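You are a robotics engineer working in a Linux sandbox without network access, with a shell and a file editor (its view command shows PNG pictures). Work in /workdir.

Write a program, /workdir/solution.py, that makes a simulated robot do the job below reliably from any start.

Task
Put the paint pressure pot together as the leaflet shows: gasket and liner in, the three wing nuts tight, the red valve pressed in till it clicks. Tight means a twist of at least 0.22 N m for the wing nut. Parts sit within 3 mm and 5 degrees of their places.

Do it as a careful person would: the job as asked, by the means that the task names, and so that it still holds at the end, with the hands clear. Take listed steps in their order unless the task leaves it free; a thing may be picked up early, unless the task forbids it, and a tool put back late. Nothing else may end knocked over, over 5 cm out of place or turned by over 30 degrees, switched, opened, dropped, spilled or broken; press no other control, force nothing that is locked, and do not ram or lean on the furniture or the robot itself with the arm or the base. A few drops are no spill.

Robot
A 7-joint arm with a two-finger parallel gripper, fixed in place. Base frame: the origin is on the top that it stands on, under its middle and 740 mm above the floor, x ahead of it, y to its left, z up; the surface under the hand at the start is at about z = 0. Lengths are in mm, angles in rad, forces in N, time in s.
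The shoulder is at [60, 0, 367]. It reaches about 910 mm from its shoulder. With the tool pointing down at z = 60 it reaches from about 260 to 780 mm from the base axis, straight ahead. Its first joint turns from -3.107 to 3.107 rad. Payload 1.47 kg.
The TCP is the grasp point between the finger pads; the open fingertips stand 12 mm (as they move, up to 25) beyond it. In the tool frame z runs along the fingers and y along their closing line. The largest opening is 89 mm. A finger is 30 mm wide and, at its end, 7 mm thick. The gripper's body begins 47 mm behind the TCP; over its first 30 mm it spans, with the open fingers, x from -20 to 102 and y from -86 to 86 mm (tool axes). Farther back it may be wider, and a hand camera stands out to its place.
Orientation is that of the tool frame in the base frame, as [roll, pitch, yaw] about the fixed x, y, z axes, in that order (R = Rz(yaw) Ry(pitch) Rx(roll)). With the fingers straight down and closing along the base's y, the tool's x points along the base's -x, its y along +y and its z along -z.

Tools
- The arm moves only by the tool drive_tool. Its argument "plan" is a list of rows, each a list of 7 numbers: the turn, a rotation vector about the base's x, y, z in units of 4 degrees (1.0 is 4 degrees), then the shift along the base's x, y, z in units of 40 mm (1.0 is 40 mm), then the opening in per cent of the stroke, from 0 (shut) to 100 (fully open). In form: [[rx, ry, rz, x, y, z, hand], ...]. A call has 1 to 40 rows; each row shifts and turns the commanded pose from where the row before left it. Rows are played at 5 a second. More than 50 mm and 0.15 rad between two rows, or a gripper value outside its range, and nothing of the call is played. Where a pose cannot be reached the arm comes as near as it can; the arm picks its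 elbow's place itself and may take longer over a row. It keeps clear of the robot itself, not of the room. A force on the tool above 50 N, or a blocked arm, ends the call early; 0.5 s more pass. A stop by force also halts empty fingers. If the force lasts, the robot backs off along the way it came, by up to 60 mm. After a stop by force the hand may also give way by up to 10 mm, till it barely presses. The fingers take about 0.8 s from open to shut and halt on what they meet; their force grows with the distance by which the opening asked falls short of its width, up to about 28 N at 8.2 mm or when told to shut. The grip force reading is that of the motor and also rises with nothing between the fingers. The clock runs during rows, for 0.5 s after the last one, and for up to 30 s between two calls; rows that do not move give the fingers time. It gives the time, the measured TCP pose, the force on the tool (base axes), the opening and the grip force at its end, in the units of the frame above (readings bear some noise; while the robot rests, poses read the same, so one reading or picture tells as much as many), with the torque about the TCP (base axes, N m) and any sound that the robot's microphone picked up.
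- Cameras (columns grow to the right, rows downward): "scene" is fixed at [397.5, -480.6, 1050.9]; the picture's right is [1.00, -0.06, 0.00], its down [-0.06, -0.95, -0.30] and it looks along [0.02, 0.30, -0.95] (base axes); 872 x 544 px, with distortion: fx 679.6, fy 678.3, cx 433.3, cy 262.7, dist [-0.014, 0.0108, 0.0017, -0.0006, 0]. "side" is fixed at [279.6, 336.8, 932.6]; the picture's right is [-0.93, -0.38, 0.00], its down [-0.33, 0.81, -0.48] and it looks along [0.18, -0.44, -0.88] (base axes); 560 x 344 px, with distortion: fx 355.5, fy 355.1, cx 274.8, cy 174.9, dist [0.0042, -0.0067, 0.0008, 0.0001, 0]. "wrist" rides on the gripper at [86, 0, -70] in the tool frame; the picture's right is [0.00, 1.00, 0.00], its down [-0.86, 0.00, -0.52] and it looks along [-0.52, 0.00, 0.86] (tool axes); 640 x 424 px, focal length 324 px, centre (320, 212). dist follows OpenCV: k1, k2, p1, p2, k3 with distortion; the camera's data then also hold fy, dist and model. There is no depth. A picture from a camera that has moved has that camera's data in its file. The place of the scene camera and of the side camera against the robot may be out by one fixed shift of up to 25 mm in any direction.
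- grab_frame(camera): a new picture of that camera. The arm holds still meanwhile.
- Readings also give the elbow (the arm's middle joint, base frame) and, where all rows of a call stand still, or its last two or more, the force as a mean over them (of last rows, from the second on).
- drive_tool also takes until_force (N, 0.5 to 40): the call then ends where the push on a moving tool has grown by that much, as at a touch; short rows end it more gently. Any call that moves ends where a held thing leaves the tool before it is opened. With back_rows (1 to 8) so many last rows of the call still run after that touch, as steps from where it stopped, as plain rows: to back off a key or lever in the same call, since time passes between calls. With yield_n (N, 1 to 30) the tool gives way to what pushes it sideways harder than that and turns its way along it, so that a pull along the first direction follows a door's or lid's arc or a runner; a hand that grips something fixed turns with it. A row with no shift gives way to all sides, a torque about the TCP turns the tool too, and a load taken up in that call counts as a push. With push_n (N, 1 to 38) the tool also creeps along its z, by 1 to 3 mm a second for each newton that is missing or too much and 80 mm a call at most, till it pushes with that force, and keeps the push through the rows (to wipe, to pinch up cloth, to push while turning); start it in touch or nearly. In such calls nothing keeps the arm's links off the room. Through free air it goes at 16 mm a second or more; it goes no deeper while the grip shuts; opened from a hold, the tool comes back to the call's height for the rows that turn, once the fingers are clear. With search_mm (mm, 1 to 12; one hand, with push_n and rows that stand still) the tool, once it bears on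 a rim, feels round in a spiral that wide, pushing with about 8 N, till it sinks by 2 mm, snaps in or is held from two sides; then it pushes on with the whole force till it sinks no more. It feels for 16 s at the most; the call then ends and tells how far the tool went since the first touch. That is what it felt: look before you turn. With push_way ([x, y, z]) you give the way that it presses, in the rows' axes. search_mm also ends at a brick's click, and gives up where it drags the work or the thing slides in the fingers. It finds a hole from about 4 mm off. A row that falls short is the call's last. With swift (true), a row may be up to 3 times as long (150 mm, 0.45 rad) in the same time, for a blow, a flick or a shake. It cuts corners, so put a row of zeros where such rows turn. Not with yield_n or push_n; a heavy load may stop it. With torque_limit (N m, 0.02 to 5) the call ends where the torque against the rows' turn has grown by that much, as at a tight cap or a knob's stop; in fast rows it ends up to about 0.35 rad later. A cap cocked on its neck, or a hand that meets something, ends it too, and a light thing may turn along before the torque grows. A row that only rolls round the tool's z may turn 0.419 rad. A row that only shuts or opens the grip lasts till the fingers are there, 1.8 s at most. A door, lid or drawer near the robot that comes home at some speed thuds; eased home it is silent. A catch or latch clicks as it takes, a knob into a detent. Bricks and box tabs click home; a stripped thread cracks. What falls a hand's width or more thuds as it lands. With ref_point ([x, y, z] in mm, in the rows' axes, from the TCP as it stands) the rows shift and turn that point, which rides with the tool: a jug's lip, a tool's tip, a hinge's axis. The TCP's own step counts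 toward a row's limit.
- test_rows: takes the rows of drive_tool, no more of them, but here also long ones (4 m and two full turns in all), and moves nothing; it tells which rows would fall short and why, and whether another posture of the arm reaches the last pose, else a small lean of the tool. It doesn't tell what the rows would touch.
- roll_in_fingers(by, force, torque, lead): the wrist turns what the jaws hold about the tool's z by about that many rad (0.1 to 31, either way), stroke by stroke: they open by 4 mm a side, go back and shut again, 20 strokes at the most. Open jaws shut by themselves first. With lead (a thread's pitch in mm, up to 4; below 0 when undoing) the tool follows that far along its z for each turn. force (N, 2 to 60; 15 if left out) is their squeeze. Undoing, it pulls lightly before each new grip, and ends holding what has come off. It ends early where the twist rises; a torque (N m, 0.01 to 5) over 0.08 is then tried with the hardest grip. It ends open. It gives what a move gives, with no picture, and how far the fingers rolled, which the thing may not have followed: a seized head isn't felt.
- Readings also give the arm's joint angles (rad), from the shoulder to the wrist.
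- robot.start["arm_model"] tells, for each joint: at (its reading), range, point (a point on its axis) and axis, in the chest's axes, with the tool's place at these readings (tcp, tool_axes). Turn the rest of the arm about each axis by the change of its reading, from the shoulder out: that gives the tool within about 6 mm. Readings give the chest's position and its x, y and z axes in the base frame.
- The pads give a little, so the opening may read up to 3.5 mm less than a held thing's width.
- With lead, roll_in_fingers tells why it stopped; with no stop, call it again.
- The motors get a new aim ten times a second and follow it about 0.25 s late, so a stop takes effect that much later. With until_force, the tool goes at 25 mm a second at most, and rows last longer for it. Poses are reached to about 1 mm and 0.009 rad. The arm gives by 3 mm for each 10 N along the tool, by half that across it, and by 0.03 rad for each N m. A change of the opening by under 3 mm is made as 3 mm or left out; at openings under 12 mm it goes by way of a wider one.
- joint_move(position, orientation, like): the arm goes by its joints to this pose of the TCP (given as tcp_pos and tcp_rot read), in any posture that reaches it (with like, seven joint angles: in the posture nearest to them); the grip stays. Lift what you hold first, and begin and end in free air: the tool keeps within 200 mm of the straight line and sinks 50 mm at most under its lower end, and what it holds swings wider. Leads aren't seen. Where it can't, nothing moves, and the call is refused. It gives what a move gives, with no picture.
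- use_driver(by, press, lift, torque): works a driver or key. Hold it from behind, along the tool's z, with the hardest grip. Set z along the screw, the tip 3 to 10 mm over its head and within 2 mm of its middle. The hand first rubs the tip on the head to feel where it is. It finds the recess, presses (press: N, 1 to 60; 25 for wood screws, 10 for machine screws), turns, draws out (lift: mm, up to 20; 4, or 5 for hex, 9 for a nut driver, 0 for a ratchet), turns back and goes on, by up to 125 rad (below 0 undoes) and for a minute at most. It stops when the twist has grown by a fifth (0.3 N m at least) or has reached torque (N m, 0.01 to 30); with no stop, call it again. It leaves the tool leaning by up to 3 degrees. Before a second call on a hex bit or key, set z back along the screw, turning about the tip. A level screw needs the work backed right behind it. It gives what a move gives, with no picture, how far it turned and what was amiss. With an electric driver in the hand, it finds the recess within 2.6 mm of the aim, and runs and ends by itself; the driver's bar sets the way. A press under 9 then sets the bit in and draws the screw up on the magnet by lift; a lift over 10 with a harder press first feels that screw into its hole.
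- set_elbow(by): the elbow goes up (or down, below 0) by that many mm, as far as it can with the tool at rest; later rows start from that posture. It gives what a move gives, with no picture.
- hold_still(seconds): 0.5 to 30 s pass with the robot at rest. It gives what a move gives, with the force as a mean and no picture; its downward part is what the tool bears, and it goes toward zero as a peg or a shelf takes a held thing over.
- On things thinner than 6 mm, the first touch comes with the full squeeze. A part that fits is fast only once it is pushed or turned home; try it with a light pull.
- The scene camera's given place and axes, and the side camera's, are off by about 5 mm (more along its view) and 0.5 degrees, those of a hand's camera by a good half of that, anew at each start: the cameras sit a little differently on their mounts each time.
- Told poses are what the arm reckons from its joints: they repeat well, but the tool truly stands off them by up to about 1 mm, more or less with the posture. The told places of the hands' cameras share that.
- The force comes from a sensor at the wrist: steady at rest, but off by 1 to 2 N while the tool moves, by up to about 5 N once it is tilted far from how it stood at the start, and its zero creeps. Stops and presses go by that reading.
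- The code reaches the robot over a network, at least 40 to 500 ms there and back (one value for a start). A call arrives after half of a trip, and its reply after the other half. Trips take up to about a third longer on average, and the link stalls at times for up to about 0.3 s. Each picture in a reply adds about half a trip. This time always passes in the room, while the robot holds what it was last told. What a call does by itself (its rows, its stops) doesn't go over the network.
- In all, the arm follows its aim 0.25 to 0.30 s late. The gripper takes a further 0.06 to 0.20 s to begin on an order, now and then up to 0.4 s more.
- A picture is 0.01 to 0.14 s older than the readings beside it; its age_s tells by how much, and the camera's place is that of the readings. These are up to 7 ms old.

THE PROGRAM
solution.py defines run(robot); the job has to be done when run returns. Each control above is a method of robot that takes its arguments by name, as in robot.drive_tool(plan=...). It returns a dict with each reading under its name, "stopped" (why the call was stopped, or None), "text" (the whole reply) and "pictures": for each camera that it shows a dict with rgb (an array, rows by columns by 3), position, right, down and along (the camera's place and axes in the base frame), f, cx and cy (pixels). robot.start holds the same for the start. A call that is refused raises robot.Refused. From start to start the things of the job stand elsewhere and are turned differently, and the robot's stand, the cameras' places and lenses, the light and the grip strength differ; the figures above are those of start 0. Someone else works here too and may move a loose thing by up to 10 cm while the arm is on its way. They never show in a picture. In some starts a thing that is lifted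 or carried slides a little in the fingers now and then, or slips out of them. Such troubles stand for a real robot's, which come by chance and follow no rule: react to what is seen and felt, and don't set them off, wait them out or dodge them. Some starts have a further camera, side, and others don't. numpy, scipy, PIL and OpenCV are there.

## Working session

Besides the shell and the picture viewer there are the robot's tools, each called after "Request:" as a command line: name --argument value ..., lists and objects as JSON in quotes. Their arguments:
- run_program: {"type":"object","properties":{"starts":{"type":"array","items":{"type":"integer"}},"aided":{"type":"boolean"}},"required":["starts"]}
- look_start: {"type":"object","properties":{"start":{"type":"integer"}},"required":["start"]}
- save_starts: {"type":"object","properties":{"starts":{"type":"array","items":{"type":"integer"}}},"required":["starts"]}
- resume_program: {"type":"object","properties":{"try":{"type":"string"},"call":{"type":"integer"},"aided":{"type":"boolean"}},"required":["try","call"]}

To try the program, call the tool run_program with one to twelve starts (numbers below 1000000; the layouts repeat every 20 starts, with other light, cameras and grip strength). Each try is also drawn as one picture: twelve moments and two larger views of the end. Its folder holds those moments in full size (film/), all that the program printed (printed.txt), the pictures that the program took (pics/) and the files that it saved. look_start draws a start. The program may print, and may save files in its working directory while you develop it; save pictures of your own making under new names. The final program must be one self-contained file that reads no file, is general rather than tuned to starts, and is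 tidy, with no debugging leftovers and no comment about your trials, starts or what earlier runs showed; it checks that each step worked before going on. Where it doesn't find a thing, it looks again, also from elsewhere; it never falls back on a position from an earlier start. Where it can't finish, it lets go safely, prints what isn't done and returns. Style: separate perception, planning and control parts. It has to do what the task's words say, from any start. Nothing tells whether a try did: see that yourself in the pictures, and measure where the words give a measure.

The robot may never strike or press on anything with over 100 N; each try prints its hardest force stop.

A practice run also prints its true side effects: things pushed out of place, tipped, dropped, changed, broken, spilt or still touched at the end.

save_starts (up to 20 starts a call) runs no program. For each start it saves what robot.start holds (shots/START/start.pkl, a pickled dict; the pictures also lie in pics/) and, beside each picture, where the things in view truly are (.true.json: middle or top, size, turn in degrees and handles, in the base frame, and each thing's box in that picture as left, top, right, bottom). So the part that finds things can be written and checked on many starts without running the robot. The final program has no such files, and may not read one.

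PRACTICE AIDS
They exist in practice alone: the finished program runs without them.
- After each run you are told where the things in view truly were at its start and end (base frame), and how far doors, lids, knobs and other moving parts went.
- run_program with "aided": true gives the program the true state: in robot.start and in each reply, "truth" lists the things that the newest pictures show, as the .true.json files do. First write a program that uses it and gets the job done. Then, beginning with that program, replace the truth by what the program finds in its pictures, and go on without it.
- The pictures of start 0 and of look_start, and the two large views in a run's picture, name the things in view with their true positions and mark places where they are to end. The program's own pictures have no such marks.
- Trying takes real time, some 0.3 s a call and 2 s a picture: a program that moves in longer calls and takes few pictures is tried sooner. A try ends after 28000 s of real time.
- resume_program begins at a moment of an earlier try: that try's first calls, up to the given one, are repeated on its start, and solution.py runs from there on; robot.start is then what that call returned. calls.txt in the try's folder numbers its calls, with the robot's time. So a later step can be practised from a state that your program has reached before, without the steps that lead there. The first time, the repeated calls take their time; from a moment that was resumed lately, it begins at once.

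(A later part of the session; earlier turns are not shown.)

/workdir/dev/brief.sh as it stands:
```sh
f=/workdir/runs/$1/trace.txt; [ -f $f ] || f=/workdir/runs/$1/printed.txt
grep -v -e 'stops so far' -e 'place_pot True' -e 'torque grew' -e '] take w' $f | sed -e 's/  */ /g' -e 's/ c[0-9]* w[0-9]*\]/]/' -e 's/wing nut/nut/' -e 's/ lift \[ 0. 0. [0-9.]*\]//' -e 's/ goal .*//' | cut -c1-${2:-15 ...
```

```bash
cd /workdir && ls && wc src/*.py && sh dev/brief.sh 040_start152 | head -250
```

```text
__pycache__
dev
pics
runs
shots
solution.py
src
start0
tmp
   117    400   3276 src/00_head.py
   264   1755  14140 src/10_shapes.py
    34    231   1630 src/15_hand.py
   376   2566  21685 src/20_see.py
   164   1126   9374 src/25_bench.py
   461   3554  27638 src/30_plan.py
   129    613   5789 src/40_control.py
   432   1855  18794 src/50_job.py
  1977  12100 102326 total
[31 52s] survey cam [-0.7 2.3 1. ] [ 0.3 0.5 -0.2]
 leaflet [627.8 183.7 -0. ] T0.0 Y-47 s0.84 
 lid board [ 628.9 -225.8 0. ] T0.0 Y-45 s0.95 
 gasket board [241.7 139.6 0. ] T0.0 Y-38 s0.77 
 pot [392. -52.8 -0. ] T0.0 Y43 s0.84 
 gasket [214.1 104.3 17.5] T0.2 Y3 s0.85 
 liner [380. 336.4 0.9] T0.0 Y-7 s0.92 
 lid [584.8 2.8 49.8] T179.7 Y-57 s0.80 
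 valve [ 758. -256.2 -1.8] T1.3 Y-4 s0.80 
 nut [ 543. -314. -0.1] T2.5 Y3 s0.78 
 nut [ 622.7 -326.3 7.9] T2.1 Y20 s0.75 
 nut [ 591. -457.5 -2.2] T2.0 Y175 s0.73 
[31 52s] Done: finding the parts.
[36 81s] place 2v gasket [213.6 104.6 17.3] T0.0 Y-1 s0.81 | err [-0.4 0.6 -0.1] T0 Y-38.0
[36 81s] to_seat w18 cost 0.80 lean 20/20 tipz -1.6
[46 100s] see_in_hand d [ 0.5 -0.4 -0.8] r [-0.8 -0. -0.2] w17.3 gasket [392.6 -52. 182.3] T0.8 Y28 s0.80 | err [-0.4 1. -0.1] T1 Y-9.0
[49 106s] see_in_hand d [ 0.1 0.5 -0.2] r [-0.1 0.1 -0.2] w17.3 gasket [391.6 -52.9 113.8] T0.3 Y29 s0.71 | err [-0.4 0.1 0.4] T0 Y-9.0
[51 110s] move False left [-0.6 0.4 13.8] F [0.0, 0.8, 0.4]
[58 120s] place 2v gasket [392. -53.4 92.6] T0.0 Y30 s0.78 | err [-0. 0.6 0.2] T0 Y-8.0
[58 120s] Done: the gasket.
[64 130s] place 2v liner [379.6 336.7 0.4] T0.0 Y-7 s0.93 | err [-0.4 0.7 0.1] T0 Y117.0
[64 130s] to_seat w58 cost 0.03 lean 0/0 tipz 73.0
[74 146s] see_in_hand d [-0. -1.1 0.3] r [0.1 0.1 3.2] w56.9 liner [391.6 -52.4 153.3] T0.2 Y-35 s0.84 | err [-0.4 0.7 1. ] T0 Y92.0
[77 151s] see_in_hand d [-0.4 0.2 0. ] r [0.1 0. 0.8] w56.9 liner [391.5 -53.5 108.3] T0.1 Y-36 s0.85 | err [-0.5 0.5 0. ] T0 Y92.0
[79 160s] move False left [ 0.1 -0.3 8.9] F [-0.2, 0.3, 0.6]
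[86 168s] place 2v liner [392.7 -53.1 18.9] T0.0 Y-13 s0.91 | err [-0.3 0.9 0.6] T0 Y91.0
[86 168s] Done: the liner.
[90 176s] place 2v lid [585. 3.3 49.9] T179.9 Y-57 s0.75 | err [-0.4 1.3 -0.1] T180 Y-177.0
[94 185s] place 4v lid [585. 3.3 50. ] T179.7 Y-57 s0.44 | err [12.5 6.9 -0. ] T180 Y-178.0
[104 227s] place 2v lid [564.1 -18.6 49.9] T179.8 Y-58 s0.76 | err [-0.3 0.4 -0.1] T180 Y-178.0
[108 238s] place 4v lid [564.3 -18.7 50. ] T179.9 Y-57 s0.74 | err [-0.2 0.3 -0. ] T180 Y-178.0
[108 238s] to_seat NONE
[108 238s] to_mat w7 cost 4.34 lean 60/68 tipz -19.0
[118 258s] REFUSED joint_move it found no way there; nothing moved
[123 281s] see_in_hand d [-1.6 1. 0.5] r [-0.1 -0.1 -0.1] w6.7 lid [ 356. -364.5 83.8] T56.4 Y-167 s0.73 | err [ 0.1 1. -0.3] T56 Y-30.0
[125 286s] move False left [ 0.2 -0.2 8.8] F [-0.7, 0.8, -1.3]
[135 300s] place 2v lid [ 363.5 -366.8 39.7] T55.9 Y100 s0.75 | err [-0.1 0.7 0.4] T56 Y-29.0
[140 311s] place 4v lid [ 363.6 -366.8 39.7] T55.8 Y100 s0.75 | err [0. 0.7 0.3] T56 Y-29.0
[140 311s] to_seat w26 cost 0.71 lean 37/20 tipz 29.9
[151 330s] see_in_hand d [-0. 0.1 0.8] r [ 0.3 0.2 -0.2] w25.7 lid [391.6 -53.4 215.9] T0.4 Y163 s0.84 | err [-0.2 -0.1 -0.1] T1 Y43.0
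[154 336s] see_in_hand d [-0.1 -0.2 -0.8] r [ 0. -0.1 0.1] w25.7 lid [391.3 -51.8 145.5] T0.3 Y163 s0.85 | err [-0.5 0.5 0.5] T1 Y43.0
[156 343s] move False left [-0.3 0.4 4.1] F [-0.4, 0.4, -2.3]
[163 352s] place 2v lid [391.4 -52.4 96.9] T0.0 Y163 s0.83 | err [-0.5 0.8 -0.1] T0 Y43.0
[163 352s] Done: the lid.
[168 359s] place 2v nut [ 543.7 -314.1 0.5] T0.0 Y2 s0.74 | err [-0.3 0.9 0.1] T0 Y2.0
[168 359s] to_seat w18 cost 1.01 lean 10/10 tipz 7.0
[175 374s] ! joint_move ['stopped: the held thing left the tool; the commanded pose is now the measured one']
[175 374s] Trying again: the nut slipped out of the fingers.
[182 383s] place 2v nut [ 461.6 -303.1 9.1] T90.3 Y147 s0.61 | err [-0.1 0.7 1. ] T90 Y147.0
[186 397s] place 4v nut [ 461.8 -302.9 9. ] T89.9 Y147 s0.67 | err [0.2 0.8 1. ] T90 Y147.0
[186 397s] to_seat w37 cost 5.29 lean 31/60 tipz 3.9
[196 423s] ! joint_move ['heard: thud', 'stopped: the held thing left the tool; the commanded pose is now the measured one']
[196 423s] Trying again: the nut slipped out of the fingers.
[197 424s] ! drive_tool ['heard: thud, thud']
[203 433s] place 2v nut [422. -14.7 38.7] T100.8 Y89 s0.47 | err [-212.2 314.3 16.5] T0 Y21.0
[208 468s] place 4v nut [387. -6.9 52.5] T109.8 Y8 s0.33 | err [-225.8 316.3 28.6] T0 Y21.0
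[214 506s] place 2v nut [ 623.5 -326.1 8.2] T0.0 Y21 s0.80 | err [ 0.5 0.9 -0.2] T0 Y21.0
[214 506s] to_seat w18 cost 0.18 lean 0/0 tipz 2.5
[225 523s] see_in_hand d [ 0.2 -0. -0. ] r [ 0.5 -0.7 0.9] w16.8 nut [351.4 -10.2 150.3] T0.7 Y-3 s0.51 | err [-0.5 0.7 -0.1] T1 Y6.0
[227 528s] move False left [-0. 0. 2.9] F [0.0, 0.3, 0.2]
[234 537s] place 2v nut [352.1 -10.5 126.9] T0.0 Y6 s0.74 | err [-0.9 0.5 0.5] T0 Y5.0
[238 543s] place 2v nut [352.1 -10.5 126.2] T0.0 Y6 s0.79 | err [-0.9 0.5 -0.2] T0 Y5.0
[259 624s] place 2v nut [351.3 -10.5 119.6] T0.0 Y169 s0.71 | err [-0.7 0.5 0.2] T0 Y170.0
[265 637s] place 2v nut [ 591. -457.3 0.3] T0.0 Y174 s0.81 | err [-0. 0.7 -0.1] T0 Y-6.0
[265 637s] to_seat w18 cost 0.15 lean 0/0 tipz 2.5
[276 655s] see_in_hand d [0.2 0.2 0.2] r [ 0.6 0.8 -0. ] w17.3 nut [ 374.5 -108.2 150.4] T1.0 Y178 s0.74 | err [-0.7 0.7 -0. ] T0 Y-2.0
[278 660s] move False left [ 0.1 -0.1 2.9] F [-0.1, 0.6, 0.4]
[285 669s] place 2v nut [ 374.5 -108. 126.2] T0.0 Y-179 s0.74 | err [-0.5 1. -0.2] T0 Y1.0
[289 676s] place 2v nut [ 374.8 -108. 126.6] T0.0 Y-179 s0.76 | err [-0.2 1. 0.2] T0 Y1.0
[310 758s] place 2v nut [ 374.4 -107.8 119.5] T0.0 Y74 s0.71 | err [-0.6 0.2 0.1] T0 Y74.0
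[321 788s] place 2v nut [618.2 55.4 17. ] T73.8 Y74 s0.25 | err [ 274.9 59.4 -110.8] T0 Y169.0
[329 805s] place 2v nut [704.3 -28.1 10.6] T83.6 Y58 s0.33 | err [ 320.1 86.8 -119.1] T0 Y74.0
[344 836s] place 2v nut [560.1 118.2 20.4] T50.1 Y113 s0.49 | err [ 199.4 131.2 -103.2] T0 Y169.0
[350 854s] place 4v nut [569.4 115.3 18.8] T75.1 Y-152 s0.27 | err [ 208.6 133.2 -109.2] T0 Y169.0
[359 876s] place 2v nut [386.4 7.1 49.3] T93.0 Y163 s0.55 | err [ 30.8 7.1 -82.3] T0 Y169.0
[368 915s] place 4v nut [401.4 2.3 44.6] T90.2 Y-20 s0.29 | err [ 45.4 2.4 -86.5] T0 Y169.0
[395 995s] place 2v nut [416.7 266.1 5.5] T65.8 Y41 s0.36 | err [ 72.4 284.3 -120.8] T0 Y169.0
[401 1009s] place 2v nut [696.5 -27.3 1.7] T55.9 Y47 s0.40 | err [ 328.4 87.4 -122.8] T0 Y74.0
[429 1095s] place 2v nut [400.2 -7.5 30.6] T65.7 Y79 s0.30 | err [ 57.3 -1.9 -95.7] T0 Y169.0
[439 1170s] place 2v nut [392. -5. 40.9] T67.3 Y130 s0.36 | err [ 50.5 3.8 -85.7] T0 Y169.0
[458 1240s] place 2v nut [550.7 108.3 24. ] T65.0 Y79 s0.60 | err [ 206.4 126.5 -102. ] T0 Y169.0
[463 1276s] place 4v nut [550.8 109.1 22.8] T64.9 Y79 s0.22 | err [ 206.4 127.3 -103.3] T0 Y169.0
[471 1296s] place 2v nut [698. -24.9 -0.3] T45.0 Y102 s0.37 | err [ 326.8 90.4 -123. ] T0 Y74.0
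[482 1352s] place 2v nut [399.7 -8.8 27.2] T66.2 Y84 s0.36 | err [ 57.2 -2.5 -99.1] T0 Y169.0
[482 1352s] Stopped, as no nut is to be seen. Not done: the wing nuts, the valve.
[484 1389s] end
```

```bash
cd /workdir && cat src/50_job.py
```

```text
# ======================================================================================
# The job
# ======================================================================================

SURVEYS = ((480, 450, range(-80, 81, 20)), (560, 400, range(70, -71, -20)), (330, 400, range(-75, 76, 30)))
ATTEMPTS = 14
FIRM, TIGHT, HARD_PUSH = 0.25, 0.34, 36.0
STROKE_END, NUT_OPENING = np.pi / 2, 46.0


class GaveUp(Exception):
    """The job cannot go on."""


@dataclass
class Load:
    """A part in the fingers: its pose in the tool frame, and the opening at which it is held."""
    part: Part
    thing: Thing
    handle: Handle
    held: np.ndarray
    width: float


class Job:
    def __init__(self, robot):
        self.driver, self.arm, self.bench = Driver(robot), Arm(robot.start), Bench()
        self.load, self.shunned = None, []

    # ---- getting about and looking ----

    def planner(self, *left_out):
        things = self.bench.things(self.load and self.load.thing, *left_out)
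        return Planner(self.arm, self.bench.mat, things, self.shunned)

    def balls(self):
        """Balls that stand for the hand and its load."""
        load = self.load
        if not load:
            return hand_balls(self.driver.opening)
        hull = apply(load.held, load.thing.model.hull)
        if load.handle.ring:  # its far side may droop
            hull = np.vstack([hull, hull - 0.45 * np.outer(np.abs(hull[:, 1]), load.held[:3, 2])])
        return np.vstack([hand_balls(load.handle.width), np.c_[hull, np.full(len(hull), 2)]])

    def check_load(self):
        """Keeps track of the part in the fingers, and notices when it has left them."""
        load, width = self.load, self.driver.width
        if not load:
            return
        if load.handle is NUT_TIPS and NUT_HUB.fits(width):  # the wings have swung out from between the pads
            view, load.handle, load.width = self.driver.look(), NUT_HUB, width
            load.held = best_of(see_in_hand(view, NUT, load.held @ spin(a * DEG)) for a in range(30, 151, 15)).pose
        load.thing.pose = self.driver.tool @ load.held
        if width < (load.width + 2 * load.handle.squeeze) / 3:
            self.load = None
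            self.bench.let_fall(load.thing)
            raise Setback(f"the {load.thing.model.name} slipped out of the fingers")

    def travel(self, target):
        driver = self.driver
        for rise in (0, 70, 140):
            legs = self.planner().route(driver.joints, target, self.balls(), rise)
            all(driver.swing_along(*leg) for leg in legs)
            self.check_load()
            if driver.is_at(target, 6):
                return
            if not legs:
                break
        raise Setback("the arm finds no clear way")

    def look_from(self, tools, count=None):
        """Views from these tool poses, or from the first so many of them that the arm gets to."""
        views, load = [], self.load
        for tool in itertools.islice(tools, count and count + 4):
            try:
                self.travel(tool)
                if not load:
                    self.driver.grip(STROKE)
                views.append(self.driver.look())
            except Setback:
                if self.load is not load:
                    raise
            if len(views) == count:
                break
        return views

    def inspect(self, thing, count, earlier=()):
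        """Close views of a thing, from other sides than the earlier ones."""
        eyes, balls = [view.eye for view in earlier], self.balls() if self.load else hand_balls(STROKE)
        return self.look_from(self.planner(thing).viewpoints(thing, eyes, self.driver.joints, balls), count)

    def survey(self):
        """Finds the pot, the fixtures and the parts, and learns the camera's error on the pot."""
        bench, views = self.bench, []
        for arc in SURVEYS:
            views += self.look_from(self.planner().overview(*arc))
            self.driver.camera.learn_mat(views)
            bench.map_mat(views)
            bench.fixtures[1:] = []
            bench.fixtures += bench.seek(LEAFLET, views)[:1]
            bench.pot = next((fit for fit in bench.seek(POT, views) if fit.support > FAINT), None)
            if bench.pot:
                break
        else:
            raise GaveUp("the pot is nowhere to be seen")
        bench.calibrate(views)
        bench.calibrate(views + self.inspect(bench.pot, 4))
        for model in (GASKET, LINER, LID):
            bench.note_loose(model, views)
        for model in (LID_BOARD, GASKET_BOARD):
            bench.fixtures += bench.seek(model, views)[:1]
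        bench.note_loose(VALVE, views)
        bench.note_loose(NUT, views, len(STUDS))

    def searches(self, model):
        """Looks for a part from ever new places, pausing after each."""
        yield
        for board in self.bench.fixtures[2:]:
            self.bench.note_loose(model, self.inspect(board, 3))
            yield
        for arc in SURVEYS:
            self.bench.note_loose(model, self.look_from(self.planner().overview(*arc)))
            yield
            self.bench.note_at_pot(model, self.inspect(self.bench.pot, 3))
            yield

    def locate(self, model):
        """A loose part of this kind, placed exactly by close views; the bench is searched anew if need be."""
        for _ in self.searches(model):
            for thing in [thing for thing in self.bench.loose if thing.model is model]:
                if thing in self.bench.loose and self.examine(thing):
                    return thing
                self.bench.forget(thing)
        raise GaveUp(f"no {model.name} is to be seen")

    def examine(self, thing):
        """Places a thing by close views, more of them if it has strayed or is tilted; False if it is not there."""
        views = []
        for _ in range(3):
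            expected = thing.middle
            views = views[-2:] + self.inspect(thing, 2, views)
            if norm(expected - self.bench.pot.middle) < POT.radius:
                self.bench.place_pot(views, search=True)
            self.bench.place(thing, views)
            plain = thing.support > SURE and tilt(thing.pose) < 2 * DEG
            if thing.support < POSSIBLE or ((plain or len(views) > 2) and norm(thing.middle - expected) < 35):
                break
        return thing.support > LIKELY

    # ---- taking and putting ----

    def take(self, part, thing, transfer):
        driver, handle, tool = self.driver, transfer.handle, thing.pose @ transfer.grasp
        doubted = any(norm((tool - other)[:3, 3]) < 30 for other in self.shunned)
        self.shunned.append(tool)
        driver.grip(handle.wide)
        self.travel(backed(tool, STAND_OFF))
        if not doubted and not self.bench.still_there(thing, driver.look()):
            raise Setback(f"the {thing.model.name} has moved")
        if not driver.approach(tool):
            raise Setback(f"the fingers did not get round the {thing.model.name}")
        held = inverse(driver.tool) @ thing.pose
        held[1, 3] = inverse(transfer.grasp)[1, 3]
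        driver.grip(handle.squeeze)
        if not handle.fits(driver.width):
            raise Setback(f"the fingers missed the {thing.model.name}")
        self.load = Load(part, thing, handle, held, driver.width)
        if not self.lift(transfer.lift):
            raise Setback(f"the {thing.model.name} is caught on something")

    def lift(self, shift):
        """Lifts the load by that shift; if something holds it back, it is put back and let go, and this gives False."""
        driver, start = self.driver, self.driver.tool
        free = driver.move(shifted(start, shift), until_force=TUG)
        self.check_load()
        if not free:
            driver.approach(start)
            self.check_load()
            self.release()
        return free

    def line_up(self, goal, height, keyed):
        """Holds the load that far above a goal in the pot's frame, by sight; gives the tool's pose for the goal."""
        driver, load, pot = self.driver, self.load, self.bench.pot
        for _ in range(3):
            view = driver.look()
            load.held = see_in_hand(view, load.thing.model, load.held).pose
            self.check_load()
            self.bench.place_pot([view])
            tool = aligned(pot.pose @ goal, load.thing.pose, keyed) @ inverse(load.held)
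            near = driver.is_at(shifted(tool, EZ * height), 4)
            free = driver.move(shifted(tool, EZ * height), until_force=TOUCH)
            self.check_load()
            if near or not free:
                break
        return tool

    def bring_over(self, goal):
        """Carries the load to a goal in the pot's frame, and makes sure that the pot is still there."""
        bench, load = self.bench, self.load
        self.travel(bench.pot.pose @ goal @ inverse(load.held))
        if not bench.place_pot([self.driver.look()]):
            if not any(bench.place_pot(self.inspect(bench.pot, count), search=True) for count in (2, 4)):
                raise Setback("the pot is not where it was")
            self.travel(bench.pot.pose @ goal @ inverse(load.held))

    def lower(self, tool, drop):
        """Lowers the load until it touches, stirring lightly if it catches; False if it stays over `drop` short."""
        driver = self.driver
        for radius in (0, 1.7, 1.7, 2.6, 1.2):
            if radius:
                driver.stir(shifted(tool, EZ * (driver.tool[2, 3] - tool[2, 3] - 2.5)), radius)
            driver.move(shifted(tool, -3 * EZ), step=3, until_force=TOUCH)
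            self.check_load()
            if driver.tool[2, 3] - tool[2, 3] < drop + 3 * (radius > 0):
                return True
        return False

    def release(self):
        load, self.load = self.load, None
        self.driver.grip(load.handle.loose)
        self.driver.move(backed(self.driver.tool, STAND_OFF))

    def insert(self, transfer):
        load, pot = self.load, self.bench.pot
        part, goal = load.part, inverse(pot.pose) @ transfer.goal
        for _ in range(2):
            self.bring_over(shifted(goal, EZ * part.stages[0]))
            tool = self.line_up(goal, part.stages[0], part.keyed)
            for height in part.stages[1:]:
                self.driver.move(shifted(tool, EZ * height), until_force=TOUCH)
                tool = self.line_up(goal, height, part.keyed)
            if self.lower(tool, part.drop):
                self.release()
            else:
                self.lift(EZ * (tool[2, 3] + part.stages[0] - self.driver.tool[2, 3]).clip(10))
            if not self.load:
                load.thing.pose = aligned(pot.pose @ goal, load.thing.pose, part.keyed)
                return
        if part.model is NUT:  # one that was lost may have landed on this stud
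            self.bench.loose.insert(0, Thing(NUT, pot.pose @ goal, FAINT))
        raise Setback(f"the {part.model.name} does not go in")

    def set_down(self, goal):
        load = self.load
        self.travel(shifted(goal, EZ * STAND_OFF) @ inverse(load.held))
        load.held = see_in_hand(self.driver.look(), load.thing.model, load.held).pose
        self.driver.move(shifted(goal, EZ * STAND_OFF) @ inverse(load.held))
        self.driver.move(shifted(goal, -EZ * 10) @ inverse(load.held), step=4, until_force=TOUCH)
        self.check_load()
        self.release()

    def nudge(self, thing, tool, shift):
        """Slides a part out into the open with the shut fingers."""
        driver = self.driver
        self.shunned.append(tool)
        driver.grip(0)
        self.travel(backed(tool, STAND_OFF))
        if not driver.approach(tool):
            raise Setback(f"the fingers did not get behind the {thing.model.name}")
        driver.move(shifted(tool, shift), until_force=TOUCH)
        thing.pose = shifted(thing.pose, (driver.tool - tool)[:3, 3])
        driver.move(backed(driver.tool, STAND_OFF))

    def recover(self):
        """After a setback: puts down whatever is in the fingers, and draws the hand back."""
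        load = self.load
        if load:
            with contextlib.suppress(Setback):
                self.set_down(self.planner().rest_for(load.part, load.thing, load.handle, load.held))
        if self.load:
            self.driver.move(shifted(self.driver.tool, -EZ * self.load.thing.hull[:, 2].min()), until_force=TOUCH)
            self.load.thing.pose = self.driver.tool @ self.load.held
            self.release()
        self.driver.grip(min(STROKE, max(self.driver.opening, round(self.driver.width) + 9)))
        self.driver.move(backed(self.driver.tool, STAND_OFF))

    def persist(self, attempt, *arguments):
        """Repeats an attempt, drawing back after each setback, until it gives a result."""
        for _ in range(ATTEMPTS):
            try:
                if result := attempt(*arguments):
                    return result
            except Setback as setback:
                print(f"Trying again: {setback}.")
                self.recover()
        raise GaveUp(f"{ATTEMPTS} attempts did not do it")

    def bring_on(self, part, place):
        """Looks at a part, and gives it if it sits in its seat; else takes it there, or to where it is handier."""
        thing = self.locate(part.model)
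        seat = self.bench.pot.pose @ shifted(place, EZ * part.seat)
        if part.sits(thing, seat):
            return thing
        planner = self.planner(thing)
        if transfer := planner.to_seat(part, thing, seat):
            self.take(part, thing, transfer)
            self.insert(transfer)
        elif transfer := planner.to_mat(part, thing):
            self.take(part, thing, transfer)
            self.set_down(transfer.goal)
        elif push := planner.push(thing):
            self.nudge(thing, *push)
        else:
            self.bench.put_last(thing)
            raise Setback(f"the {part.model.name} lies where the hand cannot get at it")
        return None

    def fit(self, part, place=pose()):
        """Brings a part to its seat over a place on the pot, and sees that it sits there."""
        self.shunned = []
        thing = self.persist(self.bring_on, part, place)
        self.bench.forget(thing)
        self.bench.fitted.append(thing)
        return thing

    # ---- the wing nuts ----

    def check_nut(self, nut):
        before = nut.pose
        if not self.examine(nut) or abs(norm((nut.pose - self.bench.pot.pose)[:2, 3]) - STUD_CIRCLE) > 3:
            nut.pose = before
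            raise Setback("a wing nut is not to be seen on its stud")

    def reach_nut(self, nut):
        """Brings the open fingers down round a nut's hub, with room to turn it clockwise."""
        tool = self.planner().over_nut(nut)
        self.driver.grip(NUT_OPENING)
        self.travel(backed(tool, STAND_OFF))
        if not self.driver.approach(tool):
            raise Setback("the fingers did not get round the wing nut")
        return tool

    def leave_nut(self, nut):
        nut.pose = aligned(nut.pose, self.driver.tool @ pose(rotation=DOWN), 0)
        self.driver.grip(NUT_OPENING)
        self.driver.move(backed(self.driver.tool, STAND_OFF))

    def run_down(self, nut, lid):
        """Looks at a nut, and tells whether it is just clear of the lid's lug; if not, spins it down to there."""
        self.check_nut(nut)
        driver, slack = self.driver, (inverse(lid.pose) @ nut.pose)[2, 3] - LUG_HEIGHT
        if slack < 1.6:
            return True
        self.reach_nut(nut)
        angle, free = 2 * np.pi * (slack - 0.6) / PITCH, True
        while free and angle > 0.5:
            stroke = min(angle, STROKE_END - driver.joints[6])
            sink, angle = PITCH * stroke / (2 * np.pi), angle - stroke
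            free = driver.ratchet(stroke, np.pi * (angle > 0.5), sink, TIGHT)
            nut.pose = shifted(nut.pose, -EZ * sink)
        self.leave_nut(nut)
        return False

    def feels_tight(self, zero):
        """Turns on in small steps until the resting hand feels the twist of a tight nut."""
        before = FIRM
        for _ in range(20):
            self.driver.roll(0.035)
            twist = self.driver.twist - zero
            if (before + twist) / 2 > TIGHT:
                return True
            before = twist
        return False

    def tighten(self, nut, rate):
        self.check_nut(nut)
        driver, centre = self.driver, self.reach_nut(nut)
        for _ in range(10):
            zero = driver.twist
            driver.grip(0)
            free = driver.roll(STROKE_END + 0.3 - driver.joints[6], rate, torque_limit=FIRM)
            if not free and self.feels_tight(zero):
                self.leave_nut(nut)
                return True
            driver.grip(NUT_OPENING)
            driver.roll(-np.pi * (driver.joints[6] > 0.7) - 0.3 * (not free))
            driver.move(aligned(centre, driver.aim, 0))
        raise GaveUp("a wing nut does not get tight")

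    def fit_nuts(self):
        """Runs all three nuts down, then goes round them twice, as each takes some load off the others."""
        lid, nuts = self.bench.fitted[-1], []
        for stud in STUDS:
            nuts.append(self.fit(NUT_PART, stud))
            self.persist(self.run_down, nuts[-1], lid)
        for rate, nut in itertools.product((0.07, 0.04), nuts):
            self.persist(self.tighten, nut, rate)

    # ---- the valve ----

    def press(self, valve):
        """Presses the valve with the shut fingertips until it has clicked."""
        driver, tool = self.driver, self.planner().on_valve(valve)
        driver.grip(0)
        self.travel(backed(tool, 25))
        driver.move(backed(tool, -4), step=4, until_force=TOUCH)
        driver.press(HARD_PUSH)
        driver.move(backed(tool, 25))
        if not driver.clicked:
            self.examine(valve)
            raise Setback("the valve does not click")
        return True

    def fit_valve(self):
        self.driver.clicked = False
        self.persist(self.press, self.fit(VALVE_PART))

    def withdraw(self):
        with contextlib.suppress(Setback):
            self.recover()
            self.travel(next(self.planner().overview(450, 430, [self.driver.joints[0] / DEG])))


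def run(robot):
    job = Job(robot)
    steps = [("finding the parts", job.survey),
             ("the gasket", lambda: job.fit(GASKET_PART)),
             ("the liner", lambda: job.fit(LINER_PART)),
             ("the lid", lambda: job.fit(LID_PART)),
             ("the wing nuts", job.fit_nuts),
             ("the valve", job.fit_valve)]
    try:
        while steps:
            steps[0][1]()
            print(f"Done: {steps.pop(0)[0]}.")
    except (GaveUp, Setback) as reason:
        print(f"Stopped, as {reason}. Not done: {', '.join(name for name, _ in steps)}.")
    job.withdraw()
```

```bash
cd /workdir && cat src/40_control.py
```

```text
# ======================================================================================
# Control
# ======================================================================================

ROW_SHIFT, ROW_TURN, ROW_ROLL, MOST_ROWS = 40.0, 4 * DEG, 0.4, 40
TOUCH, TUG, SIDE_GIVE, STILL = 3.5, 7.0, 0.45, np.zeros(3)


class Setback(Exception):
    """A step went wrong in a way that another attempt may mend."""


class Driver:
    """Moves the arm and the fingers, and reads the sensors; `aim` and `opening` are what was last asked for."""

    def __init__(self, robot):
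        self.robot, self.reading, self.camera = robot, robot.start, Camera()
        self.aim, self.opening, self.clicked = self.tool, STROKE, False

    @property
    def tool(self):
        return pose(self.reading["tcp_pos"], Rotation.from_euler("xyz", self.reading["tcp_rot"]).as_matrix())

    @property
    def joints(self):
        return np.array(self.reading["joint angles"])

    @property
    def width(self):
        return self.reading["gripper_width"]

    @property
    def force(self):
        return np.array(self.reading["ft_force"])

    @property
    def twist(self):
        return self.reading["moment"][2]

    def _call(self, control, aim, **arguments):
        """Runs one of the robot's controls, which is to end at that aim; True if it was not stopped on the way."""
        try:
            self.reading = getattr(self.robot, control)(**arguments)
        except self.robot.Refused as refusal:
            raise Setback(f"the robot refused a move ({refusal})") from refusal
        self.clicked |= any(sound in str(self.reading.get("heard")) for sound in ("snap", "click"))
        self.aim = aim if not self.reading["stopped"] and self.is_at(aim, 4) else self.tool
        return not self.reading["stopped"]

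    def is_at(self, target, tolerance):
        distance, angle = gap(self.tool, target)
        return distance < tolerance and angle < 4 * DEG

    def _rows(self, opening, turn=STILL, shift=STILL, count=1):
        return [np.r_[turn / count / ROW_TURN, shift / count / ROW_SHIFT, 100 * opening / STROKE].tolist()] * count

    def _straight(self, start, end, step):
        turn, shift = rotvec(end[:3, :3] @ start[:3, :3].T), (end - start)[:3, 3]
        return self._rows(self.opening, turn, shift, int(max(norm(shift) / step, norm(turn) / 0.12)) + 1)

    def _rolling(self, opening, angle, rate):
        """Rows that turn the hand about its own axis; above 0 is clockwise for a tool that points down."""
        return self._rows(opening, self.aim[:3, 2] * angle, count=int(abs(angle) / rate) + 1)

    def _drive(self, rows, **options):
        for first in range(0, len(rows), MOST_ROWS):
            aim, plan = self.aim, rows[first:first + MOST_ROWS]
            for row in np.array(plan):
                aim = pose(aim[:3, 3] + ROW_SHIFT * row[3:6], rot(ROW_TURN * row[:3]) @ aim[:3, :3])
            if not self._call("drive_tool", aim, plan=plan, **options):
                return False
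        return True

    def look(self):
        picture = self.robot.grab_frame(camera="wrist")["pictures"]["wrist"]
        return View(picture, self.camera, self.tool, self.width)

    def grip(self, opening):
        if opening != self.opening:
            self.opening = opening
            self._drive(self._rows(opening))

    def swing_along(self, path, joints):
        """Goes to the last of some poses by the joints or, if the robot declines that, through each of them."""
        try:
            return self._call("joint_move", path[-1], position=path[-1, :3, 3].tolist(), like=joints.tolist(),
                              orientation=Rotation.from_matrix(path[-1, :3, :3]).as_euler("xyz").tolist())
        except Setback:
            return self.follow(path)

    def move(self, target, step=20.0, **options):
        """Goes straight to a pose; False if a force stopped the tool or a load left it."""
        return self._drive(self._straight(self.aim, target, step), **options)

    def approach(self, target):
        """Goes to a pose by feel; False if the hand meets something on the way."""
        for _ in range(2):
            self.move(target, until_force=TOUCH)
            if self.is_at(target, 2.5):
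                return True
        return False

    def follow(self, path):
        return self._drive([row for a, b in zip([self.aim, *path], path) for row in self._straight(a, b, 30)])

    def stir(self, centre, radius):
        """Takes the tool round a small level circle and back to its centre."""
        self.follow([*(shifted(centre, radius * heading(angle * DEG)) for angle in range(0, 400, 36)), centre])

    def press(self, force):
        """Bears straight down, easing off any sideways push, until it clicks or that force is met; then lets up."""
        zero, shifts = self.force, [STILL]
        while not self.clicked and (self.force - zero)[2] < force and len(shifts) < 14:
            shifts.append((self.force - zero) * [SIDE_GIVE, SIDE_GIVE, 0] - 2.5 * EZ)
            self._drive(self._rows(self.opening, shift=shifts[-1]))
        self._drive(self._rows(self.opening, shift=-sum(shifts), count=3))

    def roll(self, angle, rate=ROW_ROLL, **options):
        return self._drive(self._rolling(self.opening, angle, rate), **options)

    def ratchet(self, forth, back, sink, torque):
        """Shuts, rolls forth, opens, sinks and rolls back; False, with the grip shut, if that torque stopped it."""
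        rows = self._rows(0) + self._rolling(0, forth, ROW_ROLL) + self._rows(0) + self._rows(self.opening)
        rows += self._rows(self.opening, shift=-EZ * sink) + self._rolling(self.opening, -back, ROW_ROLL)
        free = self._drive(rows, torque_limit=torque)
        self.opening *= free
        return free
```

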